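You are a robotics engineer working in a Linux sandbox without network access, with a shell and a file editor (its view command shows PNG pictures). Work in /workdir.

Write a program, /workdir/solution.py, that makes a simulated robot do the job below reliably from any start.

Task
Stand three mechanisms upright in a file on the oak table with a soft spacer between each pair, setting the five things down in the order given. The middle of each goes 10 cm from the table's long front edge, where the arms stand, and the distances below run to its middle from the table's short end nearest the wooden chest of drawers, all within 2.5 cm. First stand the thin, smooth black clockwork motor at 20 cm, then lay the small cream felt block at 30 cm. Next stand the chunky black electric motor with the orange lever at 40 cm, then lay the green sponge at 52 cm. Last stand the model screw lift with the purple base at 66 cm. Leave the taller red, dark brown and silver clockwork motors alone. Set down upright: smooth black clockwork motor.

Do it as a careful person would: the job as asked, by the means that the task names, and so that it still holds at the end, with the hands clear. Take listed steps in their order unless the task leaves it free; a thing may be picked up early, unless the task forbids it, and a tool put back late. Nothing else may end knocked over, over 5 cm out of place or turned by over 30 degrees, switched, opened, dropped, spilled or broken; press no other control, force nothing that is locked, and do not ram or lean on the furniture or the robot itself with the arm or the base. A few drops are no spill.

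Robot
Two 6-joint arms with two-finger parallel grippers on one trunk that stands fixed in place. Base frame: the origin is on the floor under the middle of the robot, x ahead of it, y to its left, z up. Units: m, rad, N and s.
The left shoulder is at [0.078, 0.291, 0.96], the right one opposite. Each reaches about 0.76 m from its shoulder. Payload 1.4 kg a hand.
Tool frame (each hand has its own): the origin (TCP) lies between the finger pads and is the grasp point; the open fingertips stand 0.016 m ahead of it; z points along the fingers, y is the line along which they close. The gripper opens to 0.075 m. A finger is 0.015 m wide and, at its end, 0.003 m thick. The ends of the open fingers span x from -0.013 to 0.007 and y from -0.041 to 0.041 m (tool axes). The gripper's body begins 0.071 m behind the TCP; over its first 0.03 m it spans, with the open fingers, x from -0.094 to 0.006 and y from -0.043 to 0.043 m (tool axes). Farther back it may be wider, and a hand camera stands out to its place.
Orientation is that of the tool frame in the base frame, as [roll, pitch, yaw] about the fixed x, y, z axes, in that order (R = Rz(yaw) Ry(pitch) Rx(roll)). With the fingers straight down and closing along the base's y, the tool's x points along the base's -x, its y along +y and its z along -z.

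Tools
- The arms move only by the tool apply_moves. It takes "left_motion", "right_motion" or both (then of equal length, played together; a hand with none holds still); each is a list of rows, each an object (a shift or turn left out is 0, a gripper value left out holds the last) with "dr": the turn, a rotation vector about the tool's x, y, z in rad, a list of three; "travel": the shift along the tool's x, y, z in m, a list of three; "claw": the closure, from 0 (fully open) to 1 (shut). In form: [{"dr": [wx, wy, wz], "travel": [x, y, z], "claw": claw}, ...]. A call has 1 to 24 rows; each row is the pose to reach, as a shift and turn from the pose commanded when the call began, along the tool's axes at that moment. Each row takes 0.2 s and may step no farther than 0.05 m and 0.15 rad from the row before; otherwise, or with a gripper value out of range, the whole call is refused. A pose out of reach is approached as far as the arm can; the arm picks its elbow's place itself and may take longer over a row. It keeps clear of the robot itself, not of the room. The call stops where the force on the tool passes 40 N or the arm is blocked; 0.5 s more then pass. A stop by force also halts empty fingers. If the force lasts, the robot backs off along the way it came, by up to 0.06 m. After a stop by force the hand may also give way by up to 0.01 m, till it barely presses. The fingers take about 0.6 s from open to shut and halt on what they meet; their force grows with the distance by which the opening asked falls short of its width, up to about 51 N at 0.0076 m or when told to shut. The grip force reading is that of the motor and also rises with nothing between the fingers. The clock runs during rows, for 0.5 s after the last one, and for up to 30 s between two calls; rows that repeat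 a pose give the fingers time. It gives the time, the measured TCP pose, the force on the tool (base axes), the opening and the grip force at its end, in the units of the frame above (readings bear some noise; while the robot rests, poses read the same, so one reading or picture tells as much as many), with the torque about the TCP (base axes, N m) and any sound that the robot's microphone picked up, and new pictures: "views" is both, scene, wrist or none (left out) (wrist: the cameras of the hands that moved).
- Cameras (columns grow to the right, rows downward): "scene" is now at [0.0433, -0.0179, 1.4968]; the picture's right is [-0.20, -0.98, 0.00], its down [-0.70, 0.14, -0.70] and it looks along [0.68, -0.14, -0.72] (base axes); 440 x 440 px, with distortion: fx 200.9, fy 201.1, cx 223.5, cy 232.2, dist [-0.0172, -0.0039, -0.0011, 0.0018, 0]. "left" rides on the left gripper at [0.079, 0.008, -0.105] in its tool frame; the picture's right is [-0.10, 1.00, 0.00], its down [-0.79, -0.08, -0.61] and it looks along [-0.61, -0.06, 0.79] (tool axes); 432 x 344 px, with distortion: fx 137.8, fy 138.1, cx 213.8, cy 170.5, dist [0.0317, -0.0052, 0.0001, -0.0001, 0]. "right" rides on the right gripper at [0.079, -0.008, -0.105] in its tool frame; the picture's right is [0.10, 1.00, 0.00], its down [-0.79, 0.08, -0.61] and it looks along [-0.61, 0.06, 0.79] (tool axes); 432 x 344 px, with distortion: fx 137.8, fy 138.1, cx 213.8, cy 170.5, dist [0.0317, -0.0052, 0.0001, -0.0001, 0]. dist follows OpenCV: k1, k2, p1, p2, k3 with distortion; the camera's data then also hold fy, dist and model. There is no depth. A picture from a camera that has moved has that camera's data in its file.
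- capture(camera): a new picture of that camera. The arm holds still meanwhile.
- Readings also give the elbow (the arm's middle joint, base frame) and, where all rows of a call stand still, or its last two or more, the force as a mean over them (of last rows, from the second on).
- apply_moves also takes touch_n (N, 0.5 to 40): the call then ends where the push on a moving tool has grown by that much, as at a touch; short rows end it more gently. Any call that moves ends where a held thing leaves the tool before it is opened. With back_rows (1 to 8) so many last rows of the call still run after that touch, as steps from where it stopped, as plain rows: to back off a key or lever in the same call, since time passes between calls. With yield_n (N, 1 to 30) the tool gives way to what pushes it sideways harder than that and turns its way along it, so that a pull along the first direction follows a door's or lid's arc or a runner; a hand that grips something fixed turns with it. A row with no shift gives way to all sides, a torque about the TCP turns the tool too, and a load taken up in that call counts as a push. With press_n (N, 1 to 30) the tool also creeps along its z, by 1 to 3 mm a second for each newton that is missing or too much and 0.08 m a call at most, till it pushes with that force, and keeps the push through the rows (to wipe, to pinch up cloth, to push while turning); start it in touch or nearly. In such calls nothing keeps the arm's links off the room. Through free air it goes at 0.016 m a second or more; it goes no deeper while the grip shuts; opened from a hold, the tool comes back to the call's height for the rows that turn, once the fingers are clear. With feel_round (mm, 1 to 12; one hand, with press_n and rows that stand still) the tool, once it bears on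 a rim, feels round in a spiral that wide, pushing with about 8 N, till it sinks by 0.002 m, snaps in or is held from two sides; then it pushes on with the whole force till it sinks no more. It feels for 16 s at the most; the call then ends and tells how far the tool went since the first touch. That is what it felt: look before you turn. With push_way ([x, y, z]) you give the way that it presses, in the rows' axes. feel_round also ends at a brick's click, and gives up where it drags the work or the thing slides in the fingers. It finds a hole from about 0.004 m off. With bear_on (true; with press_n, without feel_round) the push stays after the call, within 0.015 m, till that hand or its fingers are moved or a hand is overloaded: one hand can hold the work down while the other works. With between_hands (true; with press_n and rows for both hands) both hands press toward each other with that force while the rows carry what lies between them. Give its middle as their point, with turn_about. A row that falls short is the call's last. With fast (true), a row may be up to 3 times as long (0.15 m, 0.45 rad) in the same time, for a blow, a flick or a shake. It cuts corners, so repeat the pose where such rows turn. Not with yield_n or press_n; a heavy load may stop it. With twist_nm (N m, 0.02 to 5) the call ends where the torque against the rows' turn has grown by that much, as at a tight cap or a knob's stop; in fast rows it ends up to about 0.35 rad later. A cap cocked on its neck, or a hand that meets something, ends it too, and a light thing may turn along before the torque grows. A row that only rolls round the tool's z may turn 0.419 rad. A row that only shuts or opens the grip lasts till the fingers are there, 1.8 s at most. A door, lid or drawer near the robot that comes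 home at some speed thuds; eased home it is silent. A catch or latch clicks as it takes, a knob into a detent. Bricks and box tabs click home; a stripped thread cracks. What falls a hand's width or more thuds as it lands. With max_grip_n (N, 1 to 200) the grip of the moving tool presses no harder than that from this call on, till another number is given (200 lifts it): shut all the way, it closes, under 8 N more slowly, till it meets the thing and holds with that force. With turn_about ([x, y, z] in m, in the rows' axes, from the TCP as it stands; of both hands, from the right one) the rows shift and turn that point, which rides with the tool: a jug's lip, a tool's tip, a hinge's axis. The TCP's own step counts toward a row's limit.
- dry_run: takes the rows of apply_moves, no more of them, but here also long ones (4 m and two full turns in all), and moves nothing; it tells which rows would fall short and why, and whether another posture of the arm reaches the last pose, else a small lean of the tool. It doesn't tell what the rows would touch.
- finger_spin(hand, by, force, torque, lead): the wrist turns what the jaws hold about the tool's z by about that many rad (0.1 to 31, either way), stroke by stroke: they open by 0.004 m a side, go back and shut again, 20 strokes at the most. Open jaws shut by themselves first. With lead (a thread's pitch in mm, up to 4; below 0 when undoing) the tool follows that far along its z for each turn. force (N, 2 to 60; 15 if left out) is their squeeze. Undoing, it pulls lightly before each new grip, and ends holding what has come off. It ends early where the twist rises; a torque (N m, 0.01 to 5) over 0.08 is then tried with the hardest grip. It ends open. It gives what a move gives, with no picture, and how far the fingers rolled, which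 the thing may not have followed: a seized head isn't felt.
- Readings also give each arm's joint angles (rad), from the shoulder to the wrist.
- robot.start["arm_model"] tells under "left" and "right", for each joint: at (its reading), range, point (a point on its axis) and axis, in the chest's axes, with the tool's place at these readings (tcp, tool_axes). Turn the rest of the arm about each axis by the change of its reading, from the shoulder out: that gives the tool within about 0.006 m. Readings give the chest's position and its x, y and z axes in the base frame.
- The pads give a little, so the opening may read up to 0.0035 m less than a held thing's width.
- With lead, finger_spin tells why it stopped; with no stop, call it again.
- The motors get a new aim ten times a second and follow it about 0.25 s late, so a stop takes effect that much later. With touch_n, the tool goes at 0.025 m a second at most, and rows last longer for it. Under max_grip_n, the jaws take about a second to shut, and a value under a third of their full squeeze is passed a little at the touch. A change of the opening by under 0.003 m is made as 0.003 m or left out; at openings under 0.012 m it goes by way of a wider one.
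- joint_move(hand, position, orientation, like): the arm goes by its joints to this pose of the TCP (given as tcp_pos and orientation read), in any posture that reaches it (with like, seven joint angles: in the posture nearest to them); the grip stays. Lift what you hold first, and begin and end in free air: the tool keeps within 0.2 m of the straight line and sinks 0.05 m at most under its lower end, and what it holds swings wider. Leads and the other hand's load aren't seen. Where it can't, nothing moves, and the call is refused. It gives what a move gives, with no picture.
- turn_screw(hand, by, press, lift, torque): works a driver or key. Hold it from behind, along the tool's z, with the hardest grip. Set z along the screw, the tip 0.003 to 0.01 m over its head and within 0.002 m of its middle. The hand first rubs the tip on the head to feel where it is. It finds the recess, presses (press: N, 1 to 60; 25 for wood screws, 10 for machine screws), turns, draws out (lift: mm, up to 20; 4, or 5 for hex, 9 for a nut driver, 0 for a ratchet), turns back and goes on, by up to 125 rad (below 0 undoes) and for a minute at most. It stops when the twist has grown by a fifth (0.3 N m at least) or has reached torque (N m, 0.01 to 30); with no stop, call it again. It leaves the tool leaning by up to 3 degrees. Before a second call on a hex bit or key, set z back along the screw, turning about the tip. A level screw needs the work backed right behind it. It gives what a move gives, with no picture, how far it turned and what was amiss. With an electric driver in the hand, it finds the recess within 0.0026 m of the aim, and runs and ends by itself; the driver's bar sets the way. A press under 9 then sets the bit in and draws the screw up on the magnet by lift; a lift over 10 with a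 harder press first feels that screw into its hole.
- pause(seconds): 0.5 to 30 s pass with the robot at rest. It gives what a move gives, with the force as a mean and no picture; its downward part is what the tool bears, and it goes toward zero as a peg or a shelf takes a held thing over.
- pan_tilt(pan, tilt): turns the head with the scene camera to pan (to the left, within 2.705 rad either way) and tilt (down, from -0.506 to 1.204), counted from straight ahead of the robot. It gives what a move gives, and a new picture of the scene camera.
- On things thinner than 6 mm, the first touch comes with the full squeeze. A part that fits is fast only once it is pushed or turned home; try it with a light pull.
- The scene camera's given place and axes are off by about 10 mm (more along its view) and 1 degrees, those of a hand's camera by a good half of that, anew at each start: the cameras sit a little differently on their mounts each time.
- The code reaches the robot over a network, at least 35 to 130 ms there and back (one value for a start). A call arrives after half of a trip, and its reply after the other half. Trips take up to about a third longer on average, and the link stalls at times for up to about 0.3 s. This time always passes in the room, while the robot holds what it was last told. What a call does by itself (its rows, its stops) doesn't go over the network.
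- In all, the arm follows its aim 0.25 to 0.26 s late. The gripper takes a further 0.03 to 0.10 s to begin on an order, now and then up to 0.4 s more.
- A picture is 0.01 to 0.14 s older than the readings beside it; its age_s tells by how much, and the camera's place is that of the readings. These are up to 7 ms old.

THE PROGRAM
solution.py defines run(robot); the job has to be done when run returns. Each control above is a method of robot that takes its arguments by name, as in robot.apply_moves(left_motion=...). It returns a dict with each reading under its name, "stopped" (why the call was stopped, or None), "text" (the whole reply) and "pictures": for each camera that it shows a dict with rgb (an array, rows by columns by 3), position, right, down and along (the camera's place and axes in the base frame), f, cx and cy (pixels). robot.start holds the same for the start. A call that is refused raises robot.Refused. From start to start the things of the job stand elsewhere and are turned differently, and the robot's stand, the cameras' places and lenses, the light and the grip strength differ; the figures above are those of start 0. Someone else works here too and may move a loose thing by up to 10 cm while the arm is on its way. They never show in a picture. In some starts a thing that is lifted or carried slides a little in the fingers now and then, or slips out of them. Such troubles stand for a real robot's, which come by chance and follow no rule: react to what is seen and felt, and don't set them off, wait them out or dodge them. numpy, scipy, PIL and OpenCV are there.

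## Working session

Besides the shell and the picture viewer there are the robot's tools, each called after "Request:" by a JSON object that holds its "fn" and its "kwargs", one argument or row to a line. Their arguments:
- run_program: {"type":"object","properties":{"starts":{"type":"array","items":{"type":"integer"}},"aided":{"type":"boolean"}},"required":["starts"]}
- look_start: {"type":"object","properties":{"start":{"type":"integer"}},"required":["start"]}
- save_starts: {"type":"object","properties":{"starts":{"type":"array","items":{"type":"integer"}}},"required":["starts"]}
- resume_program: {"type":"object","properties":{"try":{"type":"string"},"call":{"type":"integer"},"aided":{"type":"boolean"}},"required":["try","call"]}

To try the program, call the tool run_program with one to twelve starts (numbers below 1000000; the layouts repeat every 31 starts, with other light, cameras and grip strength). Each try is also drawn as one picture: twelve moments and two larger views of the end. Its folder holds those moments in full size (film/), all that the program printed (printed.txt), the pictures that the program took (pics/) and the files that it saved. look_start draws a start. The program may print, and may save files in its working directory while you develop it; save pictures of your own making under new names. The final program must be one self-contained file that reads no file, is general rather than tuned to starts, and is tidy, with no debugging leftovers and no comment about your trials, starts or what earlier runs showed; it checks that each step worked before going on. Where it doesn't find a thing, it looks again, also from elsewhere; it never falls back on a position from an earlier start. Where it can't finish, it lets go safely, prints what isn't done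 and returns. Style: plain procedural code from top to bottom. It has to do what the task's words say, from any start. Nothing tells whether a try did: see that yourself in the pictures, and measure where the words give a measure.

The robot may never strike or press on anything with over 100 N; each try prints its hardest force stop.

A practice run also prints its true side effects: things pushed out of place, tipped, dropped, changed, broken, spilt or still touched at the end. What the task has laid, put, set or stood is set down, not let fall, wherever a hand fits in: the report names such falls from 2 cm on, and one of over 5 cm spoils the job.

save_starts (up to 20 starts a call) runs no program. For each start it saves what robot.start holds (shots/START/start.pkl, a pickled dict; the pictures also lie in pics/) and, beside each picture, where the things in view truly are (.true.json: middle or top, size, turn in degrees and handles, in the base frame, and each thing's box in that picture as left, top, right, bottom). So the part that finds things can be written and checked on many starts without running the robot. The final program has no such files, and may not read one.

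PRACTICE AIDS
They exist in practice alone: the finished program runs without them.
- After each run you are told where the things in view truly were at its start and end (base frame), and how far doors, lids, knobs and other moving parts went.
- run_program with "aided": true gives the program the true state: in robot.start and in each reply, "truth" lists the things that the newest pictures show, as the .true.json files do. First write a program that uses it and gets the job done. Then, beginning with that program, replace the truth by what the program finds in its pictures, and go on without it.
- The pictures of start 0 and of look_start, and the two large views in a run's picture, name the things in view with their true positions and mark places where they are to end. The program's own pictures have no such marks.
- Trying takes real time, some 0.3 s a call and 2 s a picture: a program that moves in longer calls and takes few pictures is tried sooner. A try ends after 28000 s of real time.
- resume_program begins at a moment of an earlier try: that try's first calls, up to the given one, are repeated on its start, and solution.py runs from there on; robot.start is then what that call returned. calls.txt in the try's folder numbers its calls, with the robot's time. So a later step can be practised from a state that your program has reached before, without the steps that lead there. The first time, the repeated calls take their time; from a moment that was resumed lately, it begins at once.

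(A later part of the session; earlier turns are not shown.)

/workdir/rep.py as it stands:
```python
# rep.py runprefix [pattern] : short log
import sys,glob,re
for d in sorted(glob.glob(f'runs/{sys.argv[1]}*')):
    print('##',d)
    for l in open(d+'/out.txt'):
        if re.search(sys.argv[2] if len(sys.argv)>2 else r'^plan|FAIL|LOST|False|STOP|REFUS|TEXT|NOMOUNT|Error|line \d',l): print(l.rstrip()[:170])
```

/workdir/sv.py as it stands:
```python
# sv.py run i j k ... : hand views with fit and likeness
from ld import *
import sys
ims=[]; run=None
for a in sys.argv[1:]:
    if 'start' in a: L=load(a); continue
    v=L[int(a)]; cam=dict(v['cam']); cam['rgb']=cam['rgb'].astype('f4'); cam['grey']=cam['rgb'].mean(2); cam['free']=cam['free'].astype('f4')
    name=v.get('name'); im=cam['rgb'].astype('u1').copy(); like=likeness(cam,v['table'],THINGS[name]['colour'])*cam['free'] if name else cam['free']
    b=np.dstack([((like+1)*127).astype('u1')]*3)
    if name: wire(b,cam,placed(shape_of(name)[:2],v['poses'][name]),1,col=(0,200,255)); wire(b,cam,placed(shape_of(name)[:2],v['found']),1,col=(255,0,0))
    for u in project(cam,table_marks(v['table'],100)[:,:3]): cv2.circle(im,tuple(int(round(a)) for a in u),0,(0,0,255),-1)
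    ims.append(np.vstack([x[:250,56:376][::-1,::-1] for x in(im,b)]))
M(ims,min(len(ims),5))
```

Request:
{"fn": "run_program", "kwargs": {
  "starts": [9,10,13,15,16,17,18,19,20,21]
}}

```text
start 9: the program ran to its end; ended at 297 s after 189 calls; force stops 0; side effects: none; picture: runs/015_start9/film.png
truly, at the start (base frame, m): smooth black clockwork motor middle [0.484, -0.123, 0.798], turned 0.0 degrees; table front top [0.51, 0.6, 0.76], turned -90.0 degrees; hard felt polishing block middle [0.521, 0.032, 0.771], turned 31.0 degrees; electric motor middle [0.603, 0.19, 0.792], turned 0.0 degrees; sponge middle [0.625, -0.105, 0.776]; model screw lift middle [0.576, 0.33, 0.831], turned -90.0 degrees; lift screw crank middle [0.613, 0.316, 0.878], turned to -0.0 degrees (shut 0.0, open 2160.0); smooth black clockwork motor drive shaft middle [0.503, -0.124, 0.83], turned to 0.0 degrees (shut 0.0, open 360.0); lift platform middle [0.589, 0.33, 0.781], slid to -0.0 (shut 0.0, open 0.049)
truly, at the end (base frame, m): smooth black clockwork motor middle [0.479, -0.203, 0.798], turned 1.0 degrees; table front top [0.51, 0.6, 0.76], turned -90.0 degrees; hard felt polishing block middle [0.484, -0.104, 0.771], turned 1.0 degrees; electric motor middle [0.479, -0.002, 0.792], turned 0.0 degrees; sponge middle [0.485, 0.118, 0.776]; model screw lift middle [0.48, 0.257, 0.831], turned -89.0 degrees
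truly, parts that move: lift screw crank turns from 0 (shut) to 2160 (open) degrees: -0 at the start, -0 to -0 on the way, -0 at the end; smooth black clockwork motor drive shaft turns from 0 (shut) to 360 (open) degrees: 0 at the start, 0 to 0 on the way, 0 at the end; lift platform slides from 0 (shut) to 49 (open) mm: -0 at the start, -0 to -0 on the way, -0 at the end; electric motor shaft turns from 0 (shut) to 360 (open) degrees: 0 at the start, 0 to 0 on the way, -0 at the end; kitchen scale tare button slides from 0 (shut) to 2 (open) mm: -0 at the start, -0 to -0 on the way, -0 at the end; electric motor reversing lever turns from 0 (shut) to 28 (open) degrees: 0 at the start, 0 to 0 on the way, 0 at the end; smooth black motor brake lever turns from 0 (shut) to -22 (open) degrees: 0 at the start, 0 to 0 on the way, 0 at the end; outer terminal nut turns from 0 (shut) to 360 (open) degrees: 0 at the start, 0 to 0 on the way, 0 at the end
All five things are in their places.

start 10: the program ran to its end; ended at 330 s after 214 calls; force stops 0; side effects: none; picture: runs/015_start10/film.png
truly, at the start (base frame, m): smooth black clockwork motor middle [0.511, -0.248, 0.798], turned 0.0 degrees; table front top [0.46, 0.55, 0.76], turned -90.0 degrees; hard felt polishing block middle [0.461, -0.054, 0.771], turned -148.0 degrees; electric motor middle [0.547, 0.072, 0.792], turned 0.0 degrees; sponge middle [0.638, -0.15, 0.776]; model screw lift middle [0.609, 0.36, 0.831], turned -90.0 degrees; smooth black clockwork motor drive shaft middle [0.53, -0.249, 0.83], turned to 0.0 degrees (shut 0.0, open 360.0); lift screw crank middle [0.646, 0.346, 0.878], turned to -0.0 degrees (shut 0.0, open 2160.0); lift platform middle [0.622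, 0.36, 0.781], slid to -0.0 (shut 0.0, open 0.049)
truly, at the end (base frame, m): smooth black clockwork motor middle [0.429, -0.251, 0.798], turned 0.0 degrees; table front top [0.46, 0.55, 0.76], turned -90.0 degrees; hard felt polishing block middle [0.432, -0.152, 0.771], turned -180.0 degrees; electric motor middle [0.43, -0.054, 0.792], turned 1.0 degrees; sponge middle [0.434, 0.068, 0.776]; model screw lift middle [0.442, 0.21, 0.831], turned -91.0 degrees
truly, parts that move: smooth black clockwork motor drive shaft turns from 0 (shut) to 360 (open) degrees: 0 at the start, 0 to 0 on the way, 0 at the end; lift screw crank turns from 0 (shut) to 2160 (open) degrees: -0 at the start, -0 to 1.4 on the way, -0 at the end; lift platform slides from 0 (shut) to 49 (open) mm: -0 at the start, -0 to -0 on the way, -0 at the end; kitchen scale tare button slides from 0 (shut) to 2 (open) mm: -0 at the start, -0 to -0 on the way, -0 at the end; electric motor shaft turns from 0 (shut) to 360 (open) degrees: 0 at the start, 0 to 0 on the way, 0 at the end; electric motor reversing lever turns from 0 (shut) to 28 (open) degrees: 0 at the start, 0 to 0 on the way, 0 at the end; speed knob turns from 0 (shut) to 270 (open) degrees: 0 at the start, 0 to 0 on the way, 0 at the end; red motor reversing lever turns from 0 (shut) to 16 (open) degrees: -0 at the start, -0 to -0 on the way, -0 at the end
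All five things are in their places.

start 13: the program ran to its end; ended at 312 s after 196 calls; force stops 0; side effects: none; picture: runs/015_start13/film.png
truly, at the start (base frame, m): smooth black clockwork motor middle [0.487, -0.207, 0.798], turned 0.0 degrees; table front top [0.41, 0.6, 0.76], turned -90.0 degrees; hard felt polishing block middle [0.416, 0.012, 0.771], turned 25.0 degrees; electric motor middle [0.481, 0.115, 0.792], turned 0.0 degrees; sponge middle [0.659, -0.154, 0.776]; model screw lift middle [0.633, 0.295, 0.831], turned -90.0 degrees; smooth black clockwork motor drive shaft middle [0.506, -0.208, 0.83], turned to 0.0 degrees (shut 0.0, open 360.0); lift screw crank middle [0.67, 0.281, 0.878], turned to -0.0 degrees (shut 0.0, open 2160.0); lift platform middle [0.646, 0.295, 0.781], slid to -0.0 (shut 0.0, open 0.049)
truly, at the end (base frame, m): smooth black clockwork motor middle [0.374, -0.203, 0.798], turned 0.0 degrees; table front top [0.41, 0.6, 0.76], turned -90.0 degrees; hard felt polishing block middle [0.381, -0.097, 0.771], turned 0.0 degrees; electric motor middle [0.386, 0.004, 0.792], turned 1.0 degrees; sponge middle [0.392, 0.114, 0.776]; model screw lift middle [0.382, 0.258, 0.831], turned -88.0 degrees; lift screw crank middle [0.419, 0.245, 0.878], turned to -0.0 degrees (shut 0.0, open 2160.0)
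truly, parts that move: smooth black clockwork motor drive shaft turns from 0 (shut) to 360 (open) degrees: 0 at the start, 0 to 0 on the way, 0 at the end; lift screw crank turns from 0 (shut) to 2160 (open) degrees: -0 at the start, -0 to 0.1 on the way, -0 at the end; lift platform slides from 0 (shut) to 49 (open) mm: -0 at the start, -0 to -0 on the way, -0 at the end; kitchen scale tare button slides from 0 (shut) to 2 (open) mm: -0 at the start, -0 to -0 on the way, -0 at the end; electric motor shaft turns from 0 (shut) to 360 (open) degrees: 0 at the start, 0 to 0 on the way, 0 at the end; electric motor reversing lever turns from 0 (shut) to 28 (open) degrees: 0 at the start, 0 to 0 on the way, 0 at the end; outer terminal nut turns from 0 (shut) to 360 (open) degrees: -0 at the start, -0 to -0 on the way, -0 at the end; speed knob turns from 0 (shut) to 270 (open) degrees: 0 at the start, 0 to 0 on the way, 0 at the end
All five things are in their places.

start 15: the program ran to its end; ended at 325 s after 216 calls; force stops 0; side effects: none; picture: runs/015_start15/film.png
truly, at the start (base frame, m): smooth black clockwork motor middle [0.502, -0.163, 0.798], turned 0.0 degrees; table front top [0.46, 0.6, 0.76], turned -90.0 degrees; hard felt polishing block middle [0.562, -0.084, 0.771], turned -174.0 degrees; electric motor middle [0.474, 0.126, 0.792], turned 0.0 degrees; sponge middle [0.685, -0.112, 0.776]; model screw lift middle [0.619, 0.26, 0.831], turned -90.0 degrees; electric motor shaft middle [0.446, 0.113, 0.792], turned to 0.0 degrees (shut 0.0, open 360.0); lift screw crank middle [0.656, 0.246, 0.878], turned to -0.0 degrees (shut 0.0, open 2160.0); smooth black clockwork motor drive shaft middle [0.521, -0.164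, 0.83], turned to 0.0 degrees (shut 0.0, open 360.0); lift platform middle [0.632, 0.26, 0.781], slid to -0.0 (shut 0.0, open 0.049)
truly, at the end (base frame, m): smooth black clockwork motor middle [0.427, -0.198, 0.798], turned 0.0 degrees; table front top [0.46, 0.6, 0.76], turned -90.0 degrees; hard felt polishing block middle [0.433, -0.102, 0.771], turned 180.0 degrees; electric motor middle [0.431, 0.003, 0.792], turned 0.0 degrees; sponge middle [0.432, 0.118, 0.776]; model screw lift middle [0.43, 0.261, 0.831], turned -91.0 degrees
truly, parts that move: electric motor shaft turns from 0 (shut) to 360 (open) degrees: 0 at the start, 0 to 0 on the way, -0 at the end; lift screw crank turns from 0 (shut) to 2160 (open) degrees: -0 at the start, -0 to 0.1 on the way, -0 at the end; smooth black clockwork motor drive shaft turns from 0 (shut) to 360 (open) degrees: 0 at the start, 0 to 0 on the way, 0 at the end; lift platform slides from 0 (shut) to 49 (open) mm: -0 at the start, -0 to -0 on the way, -0 at the end; kitchen scale tare button slides from 0 (shut) to 2 (open) mm: -0 at the start, -0 to -0 on the way, -0 at the end; electric motor reversing lever turns from 0 (shut) to 28 (open) degrees: 0 at the start, 0 to 0 on the way, 0 at the end; outer terminal nut turns from 0 (shut) to 360 (open) degrees: -0 at the start, -0 to -0 on the way, 0 at the end; smooth black motor brake lever turns from 0 (shut) to -22 (open) degrees: 0 at the start, 0 to 0 on the way, 0 at the end
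All five things are in their places.

start 16: the program ran to its end; ended at 1030 s after 639 calls; force stops 0; side effects: none; picture: runs/015_start16/film.png
truly, at the start (base frame, m): smooth black clockwork motor middle [0.508, -0.19, 0.798], turned 0.0 degrees; table front top [0.46, 0.6, 0.76], turned -90.0 degrees; hard felt polishing block middle [0.544, -0.085, 0.771], turned 89.0 degrees; electric motor middle [0.544, 0.13, 0.792], turned 0.0 degrees; sponge middle [0.634, -0.07, 0.776]; model screw lift middle [0.681, 0.295, 0.831], turned -90.0 degrees; electric motor shaft middle [0.516, 0.117, 0.792], turned to 0.0 degrees (shut 0.0, open 360.0); smooth black clockwork motor drive shaft middle [0.527, -0.191, 0.83], turned to 0.0 degrees (shut 0.0, open 360.0); lift screw crank middle [0.718, 0.281, 0.878], turned to -0.0 degrees (shut 0.0, open 2160.0)
truly, at the end (base frame, m): smooth black clockwork motor middle [0.433, -0.201, 0.798], turned 1.0 degrees; table front top [0.46, 0.6, 0.76], turned -90.0 degrees; hard felt polishing block middle [0.433, -0.104, 0.771], turned 91.0 degrees; electric motor middle [0.421, 0.017, 0.792], turned 0.0 degrees; sponge middle [0.433, 0.121, 0.776]; model screw lift middle [0.432, 0.256, 0.831], turned -87.0 degrees
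truly, parts that move: electric motor shaft turns from 0 (shut) to 360 (open) degrees: 0 at the start, 0 to 0 on the way, 0 at the end; smooth black clockwork motor drive shaft turns from 0 (shut) to 360 (open) degrees: 0 at the start, 0 to 0 on the way, 0 at the end; lift screw crank turns from 0 (shut) to 2160 (open) degrees: -0 at the start, -0 to 0.2 on the way, 0.1 at the end; lift platform slides from 0 (shut) to 49 (open) mm: -0 at the start, -0 to -0 on the way, 0 at the end; kitchen scale tare button slides from 0 (shut) to 2 (open) mm: -0 at the start, -0 to -0 on the way, -0 at the end; electric motor reversing lever turns from 0 (shut) to 28 (open) degrees: 0 at the start, 0 to 0 on the way, 0 at the end; smooth black clockwork motor winding square turns from 0 (shut) to -360 (open) degrees: 0 at the start, 0 to 0 on the way, 0 at the end; speed knob turns from 0 (shut) to 270 (open) degrees: 0 at the start, 0 to 0 on the way, 0 at the end
All five things are in their places.

start 17: the program ran to its end; ended at 298 s after 191 calls; force stops 0; side effects: none; picture: runs/015_start17/film.png
truly, at the start (base frame, m): smooth black clockwork motor middle [0.465, -0.185, 0.798], turned 0.0 degrees; table front top [0.46, 0.55, 0.76], turned -90.0 degrees; hard felt polishing block middle [0.508, -0.064, 0.771], turned 172.0 degrees; electric motor middle [0.505, 0.086, 0.792], turned 0.0 degrees; sponge middle [0.64, -0.14, 0.776]; model screw lift middle [0.625, 0.212, 0.831], turned -90.0 degrees; lift screw crank middle [0.662, 0.198, 0.878], turned to -0.0 degrees (shut 0.0, open 2160.0); lift platform middle [0.638, 0.212, 0.781], slid to -0.0 (shut 0.0, open 0.049); smooth black clockwork motor drive shaft middle [0.484,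 -0.186, 0.83], turned to 0.0 degrees (shut 0.0, open 360.0)
truly, at the end (base frame, m): smooth black clockwork motor middle [0.429, -0.251, 0.798], turned 0.0 degrees; table front top [0.46, 0.55, 0.76], turned -90.0 degrees; hard felt polishing block middle [0.434, -0.149, 0.771], turned 180.0 degrees; electric motor middle [0.427, -0.047, 0.792], turned 0.0 degrees; sponge middle [0.432, 0.071, 0.776]; model screw lift middle [0.432, 0.21, 0.831], turned -91.0 degrees
truly, parts that move: lift screw crank turns from 0 (shut) to 2160 (open) degrees: -0 at the start, -0 to 0.1 on the way, 0.1 at the end; lift platform slides from 0 (shut) to 49 (open) mm: -0 at the start, -0 to -0 on the way, 0 at the end; smooth black clockwork motor drive shaft turns from 0 (shut) to 360 (open) degrees: 0 at the start, 0 to 0 on the way, 0 at the end; kitchen scale tare button slides from 0 (shut) to 2 (open) mm: -0 at the start, -0 to -0 on the way, -0 at the end; electric motor shaft turns from 0 (shut) to 360 (open) degrees: 0 at the start, 0 to 0 on the way, -0 at the end; electric motor reversing lever turns from 0 (shut) to 28 (open) degrees: 0 at the start, 0 to 0 on the way, 0 at the end; smooth black motor brake lever turns from 0 (shut) to -22 (open) degrees: 0 at the start, 0 to 0 on the way, 0 at the end; outer terminal nut turns from 0 (shut) to 360 (open) degrees: -0 at the start, -0 to -0 on the way, 0 at the end
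All five things are in their places.

start 18: the program ran to its end; ended at 282 s after 186 calls; force stops 0; side effects: none; picture: runs/015_start18/film.png
truly, at the start (base frame, m): smooth black clockwork motor middle [0.504, -0.162, 0.798], turned 0.0 degrees; table front top [0.46, 0.6, 0.76], turned -90.0 degrees; hard felt polishing block middle [0.491, -0.056, 0.771], turned 107.0 degrees; electric motor middle [0.569, 0.128, 0.792], turned 0.0 degrees; sponge middle [0.619, -0.109, 0.776]; model screw lift middle [0.672, 0.254, 0.831], turned -90.0 degrees; lift screw crank middle [0.709, 0.24, 0.878], turned to -0.0 degrees (shut 0.0, open 2160.0); smooth black clockwork motor drive shaft middle [0.523, -0.163, 0.83], turned to 0.0 degrees (shut 0.0, open 360.0); lift platform middle [0.685, 0.254, 0.781], slid to -0.0 (shut 0.0, open 0.049); kitchen scale tare button middle [0.634, -0.34, 0.779], slid to -0.0 (shut 0.0, open 0.002)
truly, at the end (base frame, m): smooth black clockwork motor middle [0.429, -0.202, 0.798], turned 0.0 degrees; table front top [0.46, 0.6, 0.76], turned -90.0 degrees; hard felt polishing block middle [0.432, -0.102, 0.771], turned 88.0 degrees; electric motor middle [0.425, 0.005, 0.792], turned 0.0 degrees; sponge middle [0.439, 0.109, 0.776]; model screw lift middle [0.431, 0.262, 0.831], turned -91.0 degrees
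truly, parts that move: lift screw crank turns from 0 (shut) to 2160 (open) degrees: -0 at the start, -0 to 0.1 on the way, 0.1 at the end; smooth black clockwork motor drive shaft turns from 0 (shut) to 360 (open) degrees: 0 at the start, 0 to 0 on the way, 0 at the end; lift platform slides from 0 (shut) to 49 (open) mm: -0 at the start, -0 to -0 on the way, 0 at the end; kitchen scale tare button slides from 0 (shut) to 2 (open) mm: -0 at the start, -0 to -0 on the way, -0 at the end; electric motor shaft turns from 0 (shut) to 360 (open) degrees: 0 at the start, 0 to 0 on the way, -0 at the end; electric motor reversing lever turns from 0 (shut) to 28 (open) degrees: 0 at the start, 0 to 0 on the way, 0 at the end; speed knob turns from 0 (shut) to 270 (open) degrees: 0 at the start, 0 to 0 on the way, 0 at the end; nickel motor reversing lever turns from 0 (shut) to 24 (open) degrees: -0 at the start, -0 to -0 on the way, -0 at the end
All five things are in their places.

start 19: the program ran to its end; ended at 292 s after 192 calls; force stops 0; side effects: none; picture: runs/015_start19/film.png
truly, at the start (base frame, m): smooth black clockwork motor middle [0.522, -0.159, 0.798], turned 0.0 degrees; table front top [0.46, 0.65, 0.76], turned -90.0 degrees; hard felt polishing block middle [0.456, 0.082, 0.771], turned -44.0 degrees; electric motor middle [0.501, 0.172, 0.792], turned 0.0 degrees; sponge middle [0.586, -0.001, 0.776]; model screw lift middle [0.586, 0.375, 0.831], turned -90.0 degrees; electric motor shaft middle [0.473, 0.159, 0.792], turned to 0.0 degrees (shut 0.0, open 360.0); lift screw crank middle [0.623, 0.361, 0.878], turned to -0.0 degrees (shut 0.0, open 2160.0)
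truly, at the end (base frame, m): smooth black clockwork motor middle [0.426, -0.152, 0.798], turned 0.0 degrees; table front top [0.46, 0.65, 0.76], turned -90.0 degrees; hard felt polishing block middle [0.432, -0.052, 0.771], turned -91.0 degrees; electric motor middle [0.425, 0.05, 0.792], turned 0.0 degrees; sponge middle [0.432, 0.168, 0.776]; model screw lift middle [0.434, 0.309, 0.831], turned -91.0 degrees; lift screw crank middle [0.471, 0.294, 0.878], turned to -0.0 degrees (shut 0.0, open 2160.0)
truly, parts that move: electric motor shaft turns from 0 (shut) to 360 (open) degrees: 0 at the start, 0 to 0 on the way, -0 at the end; lift screw crank turns from 0 (shut) to 2160 (open) degrees: -0 at the start, -0 to -0 on the way, -0 at the end; lift platform slides from 0 (shut) to 49 (open) mm: -0 at the start, -0 to -0 on the way, -0 at the end; smooth black clockwork motor drive shaft turns from 0 (shut) to 360 (open) degrees: 0 at the start, 0 to 0 on the way, 0 at the end; kitchen scale tare button slides from 0 (shut) to 2 (open) mm: -0 at the start, -0 to -0 on the way, -0 at the end; electric motor reversing lever turns from 0 (shut) to 28 (open) degrees: 0 at the start, 0 to 0 on the way, 0 at the end; outer terminal nut turns from 0 (shut) to 360 (open) degrees: -0 at the start, -0 to -0 on the way, -0 at the end; power switch slides from 0 (shut) to 12 (open) mm: 0 at the start, 0 to 0 on the way, 0 at the end
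All five things are in their places.

start 20: the program ran to its end; ended at 281 s after 181 calls; force stops 0; side effects: none; picture: runs/015_start20/film.png
truly, at the start (base frame, m): smooth black clockwork motor middle [0.538, -0.222, 0.798], turned 0.0 degrees; table front top [0.46, 0.55, 0.76], turned -90.0 degrees; hard felt polishing block middle [0.58, -0.127, 0.771], turned -59.0 degrees; electric motor middle [0.535, -0.022, 0.792], turned 0.0 degrees; sponge middle [0.682, -0.08, 0.776]; model screw lift middle [0.61, 0.292, 0.831], turned -90.0 degrees
truly, at the end (base frame, m): smooth black clockwork motor middle [0.43, -0.251, 0.798], turned 0.0 degrees; table front top [0.46, 0.55, 0.76], turned -90.0 degrees; hard felt polishing block middle [0.434, -0.149, 0.771], turned -92.0 degrees; electric motor middle [0.43, -0.055, 0.792], turned 0.0 degrees; sponge middle [0.435, 0.067, 0.776]; model screw lift middle [0.431, 0.208, 0.831], turned -90.0 degrees
truly, parts that move: lift screw crank turns from 0 (shut) to 2160 (open) degrees: -0 at the start, -0 to -0 on the way, 0 at the end; lift platform slides from 0 (shut) to 49 (open) mm: -0 at the start, -0 to -0 on the way, 0 at the end; smooth black clockwork motor drive shaft turns from 0 (shut) to 360 (open) degrees: 0 at the start, 0 to 0 on the way, 0 at the end; electric motor shaft turns from 0 (shut) to 360 (open) degrees: 0 at the start, 0 to 0 on the way, 0 at the end; kitchen scale tare button slides from 0 (shut) to 2 (open) mm: -0 at the start, -0 to -0 on the way, -0 at the end; electric motor reversing lever turns from 0 (shut) to 28 (open) degrees: 0 at the start, 0 to 0 on the way, 0 at the end; speed knob turns from 0 (shut) to 270 (open) degrees: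 0 at the start, 0 to 0 on the way, 0 at the end; outer terminal nut turns from 0 (shut) to 360 (open) degrees: -0 at the start, -0 to -0 on the way, -0 at the end
All five things are in their places.

start 21: the program ran to its end; ended at 275 s after 183 calls; force stops 0; side effects: none; picture: runs/015_start21/film.png
truly, at the start (base frame, m): smooth black clockwork motor middle [0.498, -0.19, 0.798], turned 0.0 degrees; table front top [0.46, 0.6, 0.76], turned -90.0 degrees; hard felt polishing block middle [0.45, -0.016, 0.771], turned -114.0 degrees; electric motor middle [0.534, 0.147, 0.792], turned 0.0 degrees; sponge middle [0.604, -0.082, 0.776]; model screw lift middle [0.722, 0.257, 0.831], turned -90.0 degrees; electric motor shaft middle [0.506, 0.134, 0.792], turned to 0.0 degrees (shut 0.0, open 360.0); smooth black clockwork motor drive shaft middle [0.517, -0.191, 0.83], turned to 0.0 degrees (shut 0.0, open 360.0)
truly, at the end (base frame, m): smooth black clockwork motor middle [0.428, -0.203, 0.798], turned -1.0 degrees; table front top [0.46, 0.6, 0.76], turned -90.0 degrees; hard felt polishing block middle [0.438, -0.098, 0.771], turned -90.0 degrees; electric motor middle [0.426, 0.005, 0.792], turned 0.0 degrees; sponge middle [0.443, 0.115, 0.776]; model screw lift middle [0.431, 0.263, 0.831], turned -93.0 degrees
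truly, parts that move: electric motor shaft turns from 0 (shut) to 360 (open) degrees: 0 at the start, 0 to 0 on the way, -0 at the end; smooth black clockwork motor drive shaft turns from 0 (shut) to 360 (open) degrees: 0 at the start, 0 to 0 on the way, 0 at the end; lift screw crank turns from 0 (shut) to 2160 (open) degrees: -0 at the start, -0 to 0.1 on the way, 0.1 at the end; lift platform slides from 0 (shut) to 49 (open) mm: -0 at the start, -0 to -0 on the way, 0 at the end; kitchen scale tare button slides from 0 (shut) to 2 (open) mm: -0 at the start, -0 to -0 on the way, -0 at the end; electric motor reversing lever turns from 0 (shut) to 28 (open) degrees: 0 at the start, 0 to 0 on the way, 0 at the end; speed knob turns from 0 (shut) to 270 (open) degrees: 0 at the start, 0 to 0 on the way, 0 at the end; nickel motor reversing lever turns from 0 (shut) to 24 (open) degrees: -0 at the start, -0 to -0 on the way, -0 at the end
All five things are in their places.
```

```bash
cd /workdir; python rep.py 015 'FAIL|LOST|False|STOP|REFUS|TEXT|NOMOUNT|ROOM|Error|line \d'; python rep.py 015_start16 '^survey|^plan' 
```

```text
## runs/015_start10
  STOPPED 100 stopped in row 8 (left hand): the held thing left the tool; the commanded pose is now the measured one
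   s100 [412 -50 827] miss[58 50 17] trim[11 -6 27][-1.6 -3.8 -0.1] rot[-0.7 -2.7 -0.2] F[1 0 0] w0.0 FAIL
 carry c100 False w 0.0
## runs/015_start13
## runs/015_start15
## runs/015_start16
  STOPPED 33 stopped in row 7 (right hand): the held thing left the tool; the commanded pose is now the measured one
   s33 [417 -200 828] miss[17 2 20] trim[17 4 24][1.0 -4.9 0.0] rot[0.8 -4.0 0.1] F[ 0 -1 -1] w0.0 FAIL
 carry c33 False w 0.0
   s36 [434 -198 933] miss[-16 -3 -31] trim[8 2 13][0.6 -2.8 -0.1] rot[-1.4 6.6 0.2] F[ 2  0 -5] w14.1 FAIL
   s37 [434 -198 973] miss[-10 -2 -30] trim[8 2 13][0.6 -2.8 -0.1] rot[-1.3 6.1 0.2] F[ 0  1 -7] w14.1 FAIL
 take c57 clockwork motor False held 0.0376 pad[-10 0 62]
ROOM clockwork motor electric motor 14s
ROOM clockwork motor electric motor 4s
## runs/015_start17
  refit felt block d[24 -2][0.1] match -0.00 shown 1.00 LOST
 take c55 felt block False held None pad[0 0 21]
## runs/015_start18
## runs/015_start19
  refit felt block d[-31 34][1.9] match 0.64 shown 0.98 LOST
 take c52 felt block False held None pad[0 0 21]
## runs/015_start20
## runs/015_start21
## runs/015_start9
## runs/015_start16
survey c14 t19 screw[353 697]-1/0.66 scale[392 115]1/0.87 spong[307 332]1/0.92 clock[182 210]-1/0.62 elect[216 532]1/0.68 felt [216 316]85/0.88
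plan clockwork motor 0s cost 2 right pad[-12 0 60] turn/tilt[0.0 25.0] open49 h12 stops [('[100 200]', 0)]
survey c42 t70 screw[353 697]-1/0.65 scale[393 115]0/0.89 spong[301 331]0/0.91 elect[217 532]0/0.68 felt [215 316]88/0.89 clock[208 529]-11/-0.00
plan clockwork motor 3s cost 28 left pad[-12 0 60] turn/tilt[0.0 45.0] open49 h12 stops [('[100 200]', -25)]
survey c75 t137 screw[354 697]-1/0.54 scale[392 115]-0/0.88 spong[306 331]1/0.50 clock[208 532]-15/0.71 elect[217 530]-2/0.84 felt [215 316]88/0.71
plan clockwork motor 4s cost 59 left pad[-12 0 60] turn/tilt[0.0 50.0] open49 h60 stops [('[100 200]', -12)]
plan clockwork motor 3s cost 59 left pad[-12 0 60] turn/tilt[0.0 50.0] open49 h60 stops [('[100 200]', -12)]
plan clockwork motor 4s cost 59 left pad[-12 0 60] turn/tilt[0.0 50.0] open49 h60 stops [('[100 200]', -12)]
plan clockwork motor 3s cost 7 left pad[-12 0 60] turn/tilt[0.0 50.0] open49 h12 stops [('[100 532]', -12), ('[100 200]', -12)]
plan clockwork motor 3s cost 7 left pad[-12 0 60] turn/tilt[0.0 50.0] open49 h12 stops [('[100 532]', -12), ('[100 200]', -12)]
plan electric motor 1s cost 9 left pad[-19 0 58] turn/tilt[0.0 45.0] open65 h12 stops [('[339 460]', 0)]
survey c118 t231 screw[354 698]-1/0.54 scale[391 115]-0/0.87 spong[306 332]0/0.43 clock[326 467]-11/0.65 elect[337 461]0/0.77 felt [217 316]85/0.72
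plan clockwork motor NONE
plan clockwork motor NONE
plan clockwork motor NONE
plan clockwork motor 1s cost 8 left pad[-12 0 60] turn/tilt[0.0 50.0] open49 h12 stops [('[100 467]', -12), ('[100 200]', -12)]
plan clockwork motor 1s cost 8 left pad[-12 0 60] turn/tilt[0.0 50.0] open49 h12 stops [('[100 467]', -12), ('[100 200]', -12)]
plan electric motor 0s cost 12 left pad[-19 0 58] turn/tilt[0.0 45.0] open65 h12 stops [('[219 740]', 0)]
survey c159 t312 screw[346 740]-29/0.35 scale[390 116]-0/0.88 spong[301 332]1/0.34 clock[192 264]-22/0.68 elect[215 729]4/0.82 felt [216 316]87/0.64
plan clockwork motor 0s cost 3 right pad[-12 0 60] turn/tilt[0.0 30.0] open49 h12 stops [('[100 200]', 0)]
survey c197 t374 screw[346 740]-29/0.58 scale[394 115]-0/0.88 spong[300 331]-0/0.93 clock[29 201]-1/0.66 elect[219 737]-1/0.82 felt [227 326]37/0.76
plan clockwork motor 0s cost 2 right pad[-12 0 60] turn/tilt[0.0 25.0] open49 h12 stops [('[100 200]', 0)]
survey c229 t421 screw[346 741]-29/0.58 scale[392 115]-0/0.88 spong[300 331]-0/0.92 clock[104 200]-0/0.62 elect[219 737]-1/0.83 felt [220 323]86/0.85
plan felt block 0s cost 5 right pad[0 0 21] turn/tilt[-90.0 30.0] open75 h12 stops [('[100 300]', 90)]
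survey c264 t471 screw[346 740]-29/0.59 scale[392 115]-0/0.88 spong[305 331]-0/0.93 clock[104 200]-0/0.63 elect[219 737]-1/0.82 felt [103 297]89/0.74
plan electric motor 0s cost 4 left pad[-19 0 58] turn/tilt[0.0 25.0] open65 h12 stops [('[99 400]', 0)]
survey c296 t522 screw[348 740]-29/0.56 scale[392 115]-0/0.87 spong[306 331]-0/0.93 clock[104 200]-0/0.62 elect[105 422]0/0.51 felt [103 297]88/0.73
plan electric motor 0s cost 2 left pad[-19 0 58] turn/tilt[0.0 25.0] open65 h12 stops [('[99 400]', 0)]
survey c329 t568 screw[347 739]-28/0.55 scale[394 115]-0/0.88 spong[305 331]-0/0.93 clock[104 200]-0/0.62 elect[97 422]0/0.51 felt [103 298]88/0.73
plan electric motor 0s cost 2 left pad[-19 0 58] turn/tilt[0.0 25.0] open65 h12 stops [('[99 400]', 0)]
survey c363 t618 screw[349 739]-29/0.56 scale[392 115]-0/0.88 spong[306 331]0/0.92 clock[104 200]-0/0.63 elect[97 419]-1/0.55 felt [103 298]89/0.74
plan electric motor 0s cost 2 left pad[-19 0 58] turn/tilt[0.0 25.0] open65 h12 stops [('[99 400]', 0)]
survey c397 t666 screw[348 740]-29/0.56 scale[392 115]-0/0.88 spong[306 331]0/0.92 clock[104 200]-0/0.62 elect[96 422]0/0.51 felt [103 298]88/0.74
plan electric motor 0s cost 2 left pad[-19 0 58] turn/tilt[0.0 25.0] open65 h12 stops [('[99 400]', 0)]
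survey c432 t715 screw[347 739]-29/0.55 scale[392 115]-0/0.88 spong[306 331]0/0.92 clock[104 200]-0/0.62 elect[96 419]-0/0.55 felt [102 298]89/0.74
plan electric motor 0s cost 2 left pad[-19 0 58] turn/tilt[0.0 25.0] open65 h12 stops [('[99 400]', 0)]
survey c466 t763 screw[348 739]-28/0.56 scale[392 115]-0/0.88 spong[306 331]0/0.92 clock[104 200]-0/0.62 elect[97 418]-1/0.51 felt [103 297]88/0.74
plan sponge 2s cost 12 right pad[0 0 26] turn/tilt[0.0 40.0] open75 h42 stops [('[210 520]', 29), ('[99 520]', 0)]
survey c504 t828 screw[348 739]-28/0.56 scale[392 115]-0/0.88 spong[104 514]2/0.94 clock[104 200]-0/0.62 elect[96 419]-1/0.53 felt [103 298]89/0.74
plan screw lift 0s cost 8 left pad[38 -30 70] turn/tilt[0.0 68.0] open33 h12 stops [('[99 660]', 0)]
survey c537 t881 screw[103 665]-1/0.71 scale[394 115]-0/0.88 spong[103 514]2/0.94 clock[104 200]0/0.63 elect[96 419]-1/0.53 felt [103 298]89/0.72
plan electric motor 0s cost 2 left pad[-19 0 58] turn/tilt[0.0 25.0] open65 h12 stops [('[99 400]', 0)]
survey c573 t931 screw[102 666]-1/0.71 scale[394 115]-0/0.88 spong[104 514]1/0.94 clock[104 200]-0/0.63 elect[96 417]-1/0.57 felt [103 298]89/0.71
plan sponge 0s cost 4 left pad[0 0 26] turn/tilt[0.0 25.0] open75 h12 stops [('[99 520]', 0)]
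survey c607 t981 screw[103 665]-1/0.71 scale[392 115]-0/0.88 spong[101 522]1/0.94 clock[104 200]-0/0.63 elect[96 417]0/0.56 felt [103 298]89/0.71
plan screw lift 0s cost 5 left pad[38 -30 70] turn/tilt[0.0 68.0] open33 h12 stops [('[99 660]', 0)]
survey c639 t1028 screw[101 658]3/0.70 scale[392 115]-0/0.88 spong[101 522]1/0.93 clock[104 200]-0/0.63 elect[96 417]1/0.56 felt [103 297]89/0.70
```

```bash
cd /workdir && sed -n '1,/^survey c75/p' runs/015_start16/out.txt | cut -c1-170 | tail -42; sed -n 30,42p runs/015_start16/calls.txt | cut -c1-200
```

```text
  view0 c9 left err[0 2 -5][1.6 4.6 -0.5] n204 
  view1 c12 right err[2 -2 -2][-0.5 3.1 0.1] n180 
calibrated True [331 -401 1]
survey c14 t19 screw[353 697]-1/0.66 scale[392 115]1/0.87 spong[307 332]1/0.92 clock[182 210]-1/0.62 elect[216 532]1/0.68 felt [216 316]85/0.88 
plan clockwork motor 0s cost 2 right pad[-12 0 60] turn/tilt[0.0 25.0] open49 h12 stops [('[100 200]', 0)]
   s17 [500 -190 944] miss[1 1 1] trim[0 0 0][0.0 0.0 0.0] rot[0.1 -0.1 0.1] F[2 1 1] w49.0 
   s19 [500 -190 904] miss[-1 -0 -0] trim[0 -0 -5][-0.2 0.4 -0.0] rot[0.1 0.1 0.0] F[-2  0  1] w49.0 
  view2 c20 right err[1 -4 -5][-0.4 3.0 0.4] n140 
  refit clockwork motor d[-2 -2][0.1] match 0.74 shown 1.00 
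   s21 [499 -190 866] miss[0 -0 1] trim[0 -0 -5][-0.2 0.4 -0.0] rot[0.1 -0.0 0.3] F[0 1 2] w49.0 
  view3 c22 right err[1 -4 -5][-0.5 3.1 0.3] n145 
  refit clockwork motor d[-3 -2][0.2] match 0.77 shown 1.00 
   s23 [499 -192 866] miss[0 0 1] trim[0 -0 -5][-0.2 0.4 -0.0] rot[0.1 0.1 -0.0] F[-1 -1  2] w49.0 
   s26 [499 -192 820] miss[-1 -0 -4] trim[-1 -2 -4][-0.2 0.2 0.1] rot[0.1 0.1 -0.1] F[2 1 1] w49.0 
 take c27 clockwork motor True held 0.0236 pad[-13 0 56]
   s32 [498 -192 828] miss[0 1 0] trim[17 4 24][1.0 -4.9 0.0] rot[0.0 0.0 0.1] F[-1  0 -5] w23.6 
  STOPPED 33 stopped in row 7 (right hand): the held thing left the tool; the commanded pose is now the measured one
   s33 [417 -200 828] miss[17 2 20] trim[17 4 24][1.0 -4.9 0.0] rot[0.8 -4.0 0.1] F[ 0 -1 -1] w0.0 FAIL
 carry c33 False w 0.0
   s36 [434 -198 933] miss[-16 -3 -31] trim[8 2 13][0.6 -2.8 -0.1] rot[-1.4 6.6 0.2] F[ 2  0 -5] w14.1 FAIL
   s37 [434 -198 973] miss[-10 -2 -30] trim[8 2 13][0.6 -2.8 -0.1] rot[-1.3 6.1 0.2] F[ 0  1 -7] w14.1 FAIL
   s38 [434 -198 1010] miss[-5 -0 -24] trim[8 2 13][0.6 -2.8 -0.1] rot[-1.0 5.2 0.3] F[-2 -1 -6] w14.1 
survey c42 t70 screw[353 697]-1/0.65 scale[393 115]0/0.89 spong[301 331]0/0.91 elect[217 532]0/0.68 felt [215 316]88/0.89 clock[208 529]-11/-0.00 
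plan clockwork motor 3s cost 28 left pad[-12 0 60] turn/tilt[0.0 45.0] open49 h12 stops [('[100 200]', -25)]
   s45 [527 131 944] miss[-1 -2 6] trim[0 0 0][0.0 0.0 0.0] rot[-0.3 -0.7 -0.2] F[0 1 2] w49.0 
   s48 [527 131 904] miss[-1 0 -3] trim[1 1 -4][0.2 0.2 0.2] rot[0.1 0.3 0.1] F[-1  0  0] w49.0 
  view4 c49 left err[-1 3 -11][2.7 4.9 -0.8] n120 
  refit clockwork motor d[4 1][4.8] match 0.66 shown 0.97 
   s51 [529 130 866] miss[1 0 1] trim[-1 0 -6][0.2 0.4 0.3] rot[0.1 -0.1 -0.1] F[0 1 2] w49.0 
  view5 c52 left err[0 1 -12][2.7 4.8 -0.6] n105 
  refit clockwork motor d[3 -2][0.8] match 0.55 shown 1.00 
   s53 [529 129 866] miss[1 -0 -1] trim[-1 0 -6][0.2 0.4 0.3] rot[0.0 -0.2 -0.1] F[-1  2  1] w49.0 
   s56 [529 129 820] miss[2 -1 2] trim[-6 4 -11][0.9 1.6 0.3] rot[-0.3 -0.5 0.0] F[0 0 2] w49.0 
 take c57 clockwork motor False held 0.0376 pad[-10 0 62]
   s58 [529 129 821] miss[2 -2 0] trim[0 0 -9][0.0 0.0 0.0] rot[-0.3 -0.5 0.1] F[-2  1  5] w37.6 
   s59 [531 127 822] miss[-0 -1 0] trim[0 0 -4][0.0 0.0 0.0] rot[-0.3 -0.5 0.0] F[-3  2  1] w37.6 
   s62 [531 126 906] miss[0 -0 1] trim[2 -1 9][-0.3 -0.9 0.0] rot[-0.1 -0.0 -0.1] F[ 0  0 -2] w48.6 
   s63 [531 126 946] miss[1 -2 0] trim[2 -1 9][-0.3 -0.9 0.0] rot[-0.1 -0.1 -0.2] F[ 1  1 -4] w48.6 
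   s64 [529 127 1010] miss[1 0 1] trim[2 -1 9][-0.3 -0.9 0.0] rot[-0.1 -0.2 -0.2] F[ 0  0 -2] w48.6 
  view6 c71 left err[1 1 -4][2.1 4.7 -0.7] n188 
  view7 c74 right err[2 -8 -7][-0.8 2.8 0.2] n190 
survey c75 t137 screw[354 697]-1/0.54 scale[392 115]-0/0.88 spong[306 331]1/0.50 clock[208 532]-15/0.71 elect[217 530]-2/0.84 felt [215 316]88/0.71 
30 43.9 s apply_moves
31 45.3 s apply_moves
32 46.5 s apply_moves
33 48.8 s apply_moves
34 54.8 s apply_moves
35 57.2 s apply_moves
36 58.6 s apply_moves
37 60.0 s apply_moves
38 61.2 s apply_moves
39 67.2 s apply_moves
40 69.6 s joint_move
41 70.7 s pan_tilt
42 74.0 s pan_tilt
```

View /workdir/runs/015_start16/film.png

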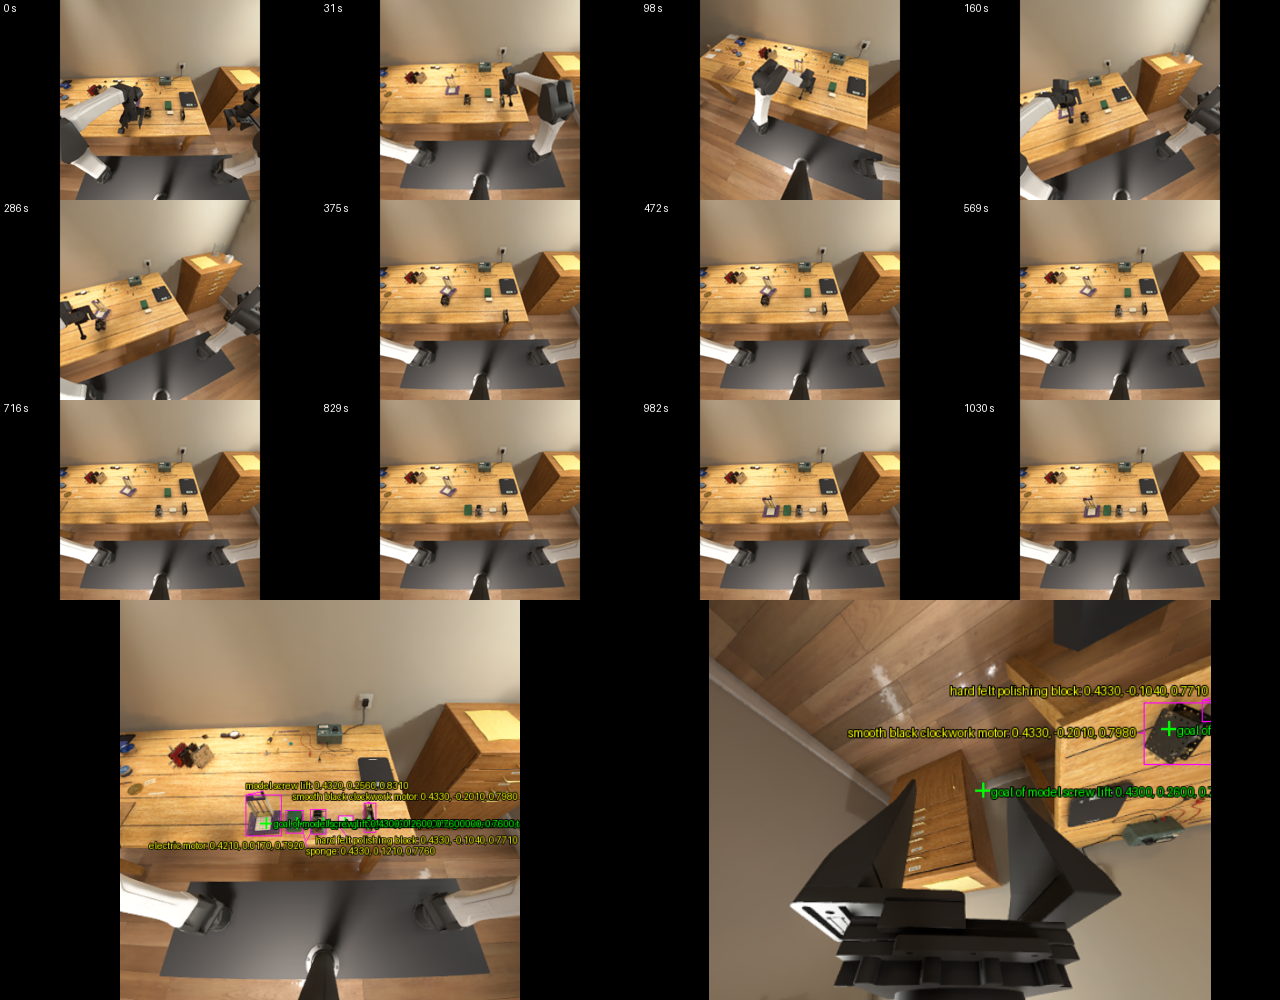

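```bash
cd /workdir && grep -E 'view|refit|take|carry|^survey' runs/015_start16/out.txt | cut -c1-110 | sed -n 18,75p
```

```text
survey c75 t137 screw[354 697]-1/0.54 scale[392 115]-0/0.88 spong[306 331]1/0.50 clock[208 532]-15/0.71 elect[
  view8 c82 left err[-2 2 -10][2.9 4.9 -0.6] n113 
  refit electric motor d[1 -3][-0.1] match 0.67 shown 0.36 
  view9 c85 left err[-1 5 -11][2.8 4.8 -0.7] n98 
  refit electric motor d[1 -1][-0.4] match 0.69 shown 0.34 
 take c92 electric motor True held 0.0372 pad[-18 0 59]
 carry c99 True w 0.0372
  view10 c114 left err[1 6 -9][2.5 4.4 -0.5] n184 
  view11 c117 right err[2 -9 -8][-0.8 2.8 0.3] n202 
survey c118 t231 screw[354 698]-1/0.54 scale[391 115]-0/0.87 spong[306 332]0/0.43 clock[326 467]-11/0.65 elect
  view12 c125 left err[4 5 -17][3.1 4.6 -0.5] n94 
  refit electric motor d[5 1][-0.8] match 0.72 shown 0.32 
  view13 c127 left err[3 5 -17][3.0 4.7 -0.8] n94 
  refit electric motor d[2 1][0.1] match 0.69 shown 0.34 
 take c131 electric motor True held 0.0372 pad[-19 0 59]
 carry c140 True w 0.0372
  view14 c155 left err[1 4 -10][2.5 4.1 -0.5] n187 
  view15 c158 right err[2 -9 -8][-0.8 2.8 0.3] n202 
survey c159 t312 screw[346 740]-29/0.35 scale[390 116]-0/0.88 spong[301 332]1/0.34 clock[192 264]-22/0.68 elec
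  view16 c166 right err[0 -7 -8][-0.7 3.1 0.5] n156 
  refit clockwork motor d[18 -3][-7.2] match 0.56 shown 0.93 
  view17 c170 right err[1 -6 -5][-0.8 2.9 0.6] n138 
  refit clockwork motor d[19 -6][-4.5] match 0.69 shown 0.92 
 take c177 clockwork motor True held 0.0232 pad[-13 0 59]
 carry c186 True w 0.0232
survey c197 t374 screw[346 740]-29/0.58 scale[394 115]-0/0.88 spong[300 331]-0/0.93 clock[29 201]-1/0.66 elect
  view18 c203 right err[-1 -4 -2][-0.7 3.0 0.3] n177 
  refit clockwork motor d[-4 1][1.0] match 0.61 shown 1.00 
  view19 c205 right err[-2 -3 -3][-0.7 3.0 0.3] n165 
  refit clockwork motor d[5 1][-2.1] match 0.67 shown 1.00 
 take c210 clockwork motor True held 0.0236 pad[-12 0 59]
 carry c218 True w 0.0236
survey c229 t421 screw[346 741]-29/0.58 scale[392 115]-0/0.88 spong[300 331]-0/0.92 clock[104 200]-0/0.62 elec
  view20 c236 right err[-1 -3 -6][-1.0 3.2 0.5] n109 
  refit felt block d[-1 1][2.6] match 0.91 shown 1.00 
  view21 c239 right err[-1 -4 -7][-1.3 2.9 0.3] n96 
  refit felt block d[-0 1][0.0] match 0.88 shown 1.00 
 take c244 felt block True held 0.0597 pad[0 -1 21]
 carry c251 True w 0.0597
survey c264 t471 screw[346 740]-29/0.59 scale[392 115]-0/0.88 spong[305 331]-0/0.93 clock[104 200]-0/0.63 elec
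  view22 c270 left err[0 3 -9][-0.5 4.2 -0.7] n127 
  refit electric motor d[-3 5][0.9] match 0.78 shown 0.99 
  view23 c273 left err[0 -1 -9][-0.4 4.4 -0.4] n120 
  refit electric motor d[-3 -2][0.5] match 0.80 shown 1.00 
 take c276 electric motor True held 0.0372 pad[-19 0 58]
 carry c285 True w 0.0372
survey c296 t522 screw[348 740]-29/0.56 scale[392 115]-0/0.87 spong[306 331]-0/0.93 clock[104 200]-0/0.62 elec
  view24 c302 left err[2 -3 -8][3.7 3.7 -1.0] n114 
  refit electric motor d[2 -19][0.3] match 0.71 shown 1.00 
  view25 c306 left err[4 -3 -8][4.0 3.9 -0.7] n107 
  refit electric motor d[0 -3][-0.3] match 0.71 shown 1.00 
 take c310 electric motor True held 0.0372 pad[-19 0 57]
 carry c318 True w 0.0376
survey c329 t568 screw[347 739]-28/0.55 scale[394 115]-0/0.88 spong[305 331]-0/0.93 clock[104 200]-0/0.62 elec
  view26 c335 left err[2 -3 -7][3.9 4.1 -0.9] n134 
  refit electric motor d[-0 -18][0.1] match 0.69 shown 1.00 
  view27 c338 left err[3 -3 -8][4.1 4.0 -0.7] n109 
  refit electric motor d[-1 -3][-0.6] match 0.70 shown 1.00 
```

```bash
cd /workdir && grep -E 'view|refit|^plan' runs/015_start16/out.txt | cut -c1-90 | tail -16; python sv.py 015_start16 22 24 25 
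```

```text
  refit screw lift d[2 -2][-0.8] match 0.70 shown 1.00 
plan electric motor 0s cost 2 left pad[-19 0 58] turn/tilt[0.0 25.0] open65 h12 stops [('[
  view38 c543 left err[2 0 -7][3.4 3.5 -1.1] n98 
  refit electric motor d[0 -18][0.4] match 0.66 shown 1.00 
  view39 c546 left err[3 0 -8][4.2 3.7 -0.7] n95 
  refit electric motor d[-1 -2][0.2] match 0.68 shown 1.00 
plan sponge 0s cost 4 left pad[0 0 26] turn/tilt[0.0 25.0] open75 h12 stops [('[99 520]', 
  view40 c579 left err[2 0 -8][3.0 4.4 -0.1] n67 
  refit sponge d[1 -11][0.7] match 0.97 shown 1.00 
  view41 c583 left err[2 11 -7][3.1 4.6 -0.2] n52 
  refit sponge d[-1 -3][-0.8] match 0.97 shown 1.00 
plan screw lift 0s cost 5 left pad[38 -30 70] turn/tilt[0.0 68.0] open33 h12 stops [('[99 
  view42 c611 left err[2 11 -15][2.0 4.6 -0.6] n107 
  refit screw lift d[1 4][1.5] match 0.90 shown 1.00 
  view43 c614 left err[4 7 -15][2.0 4.5 -0.7] n84 
  refit screw lift d[3 -1][-0.5] match 0.83 shown 1.00 
```

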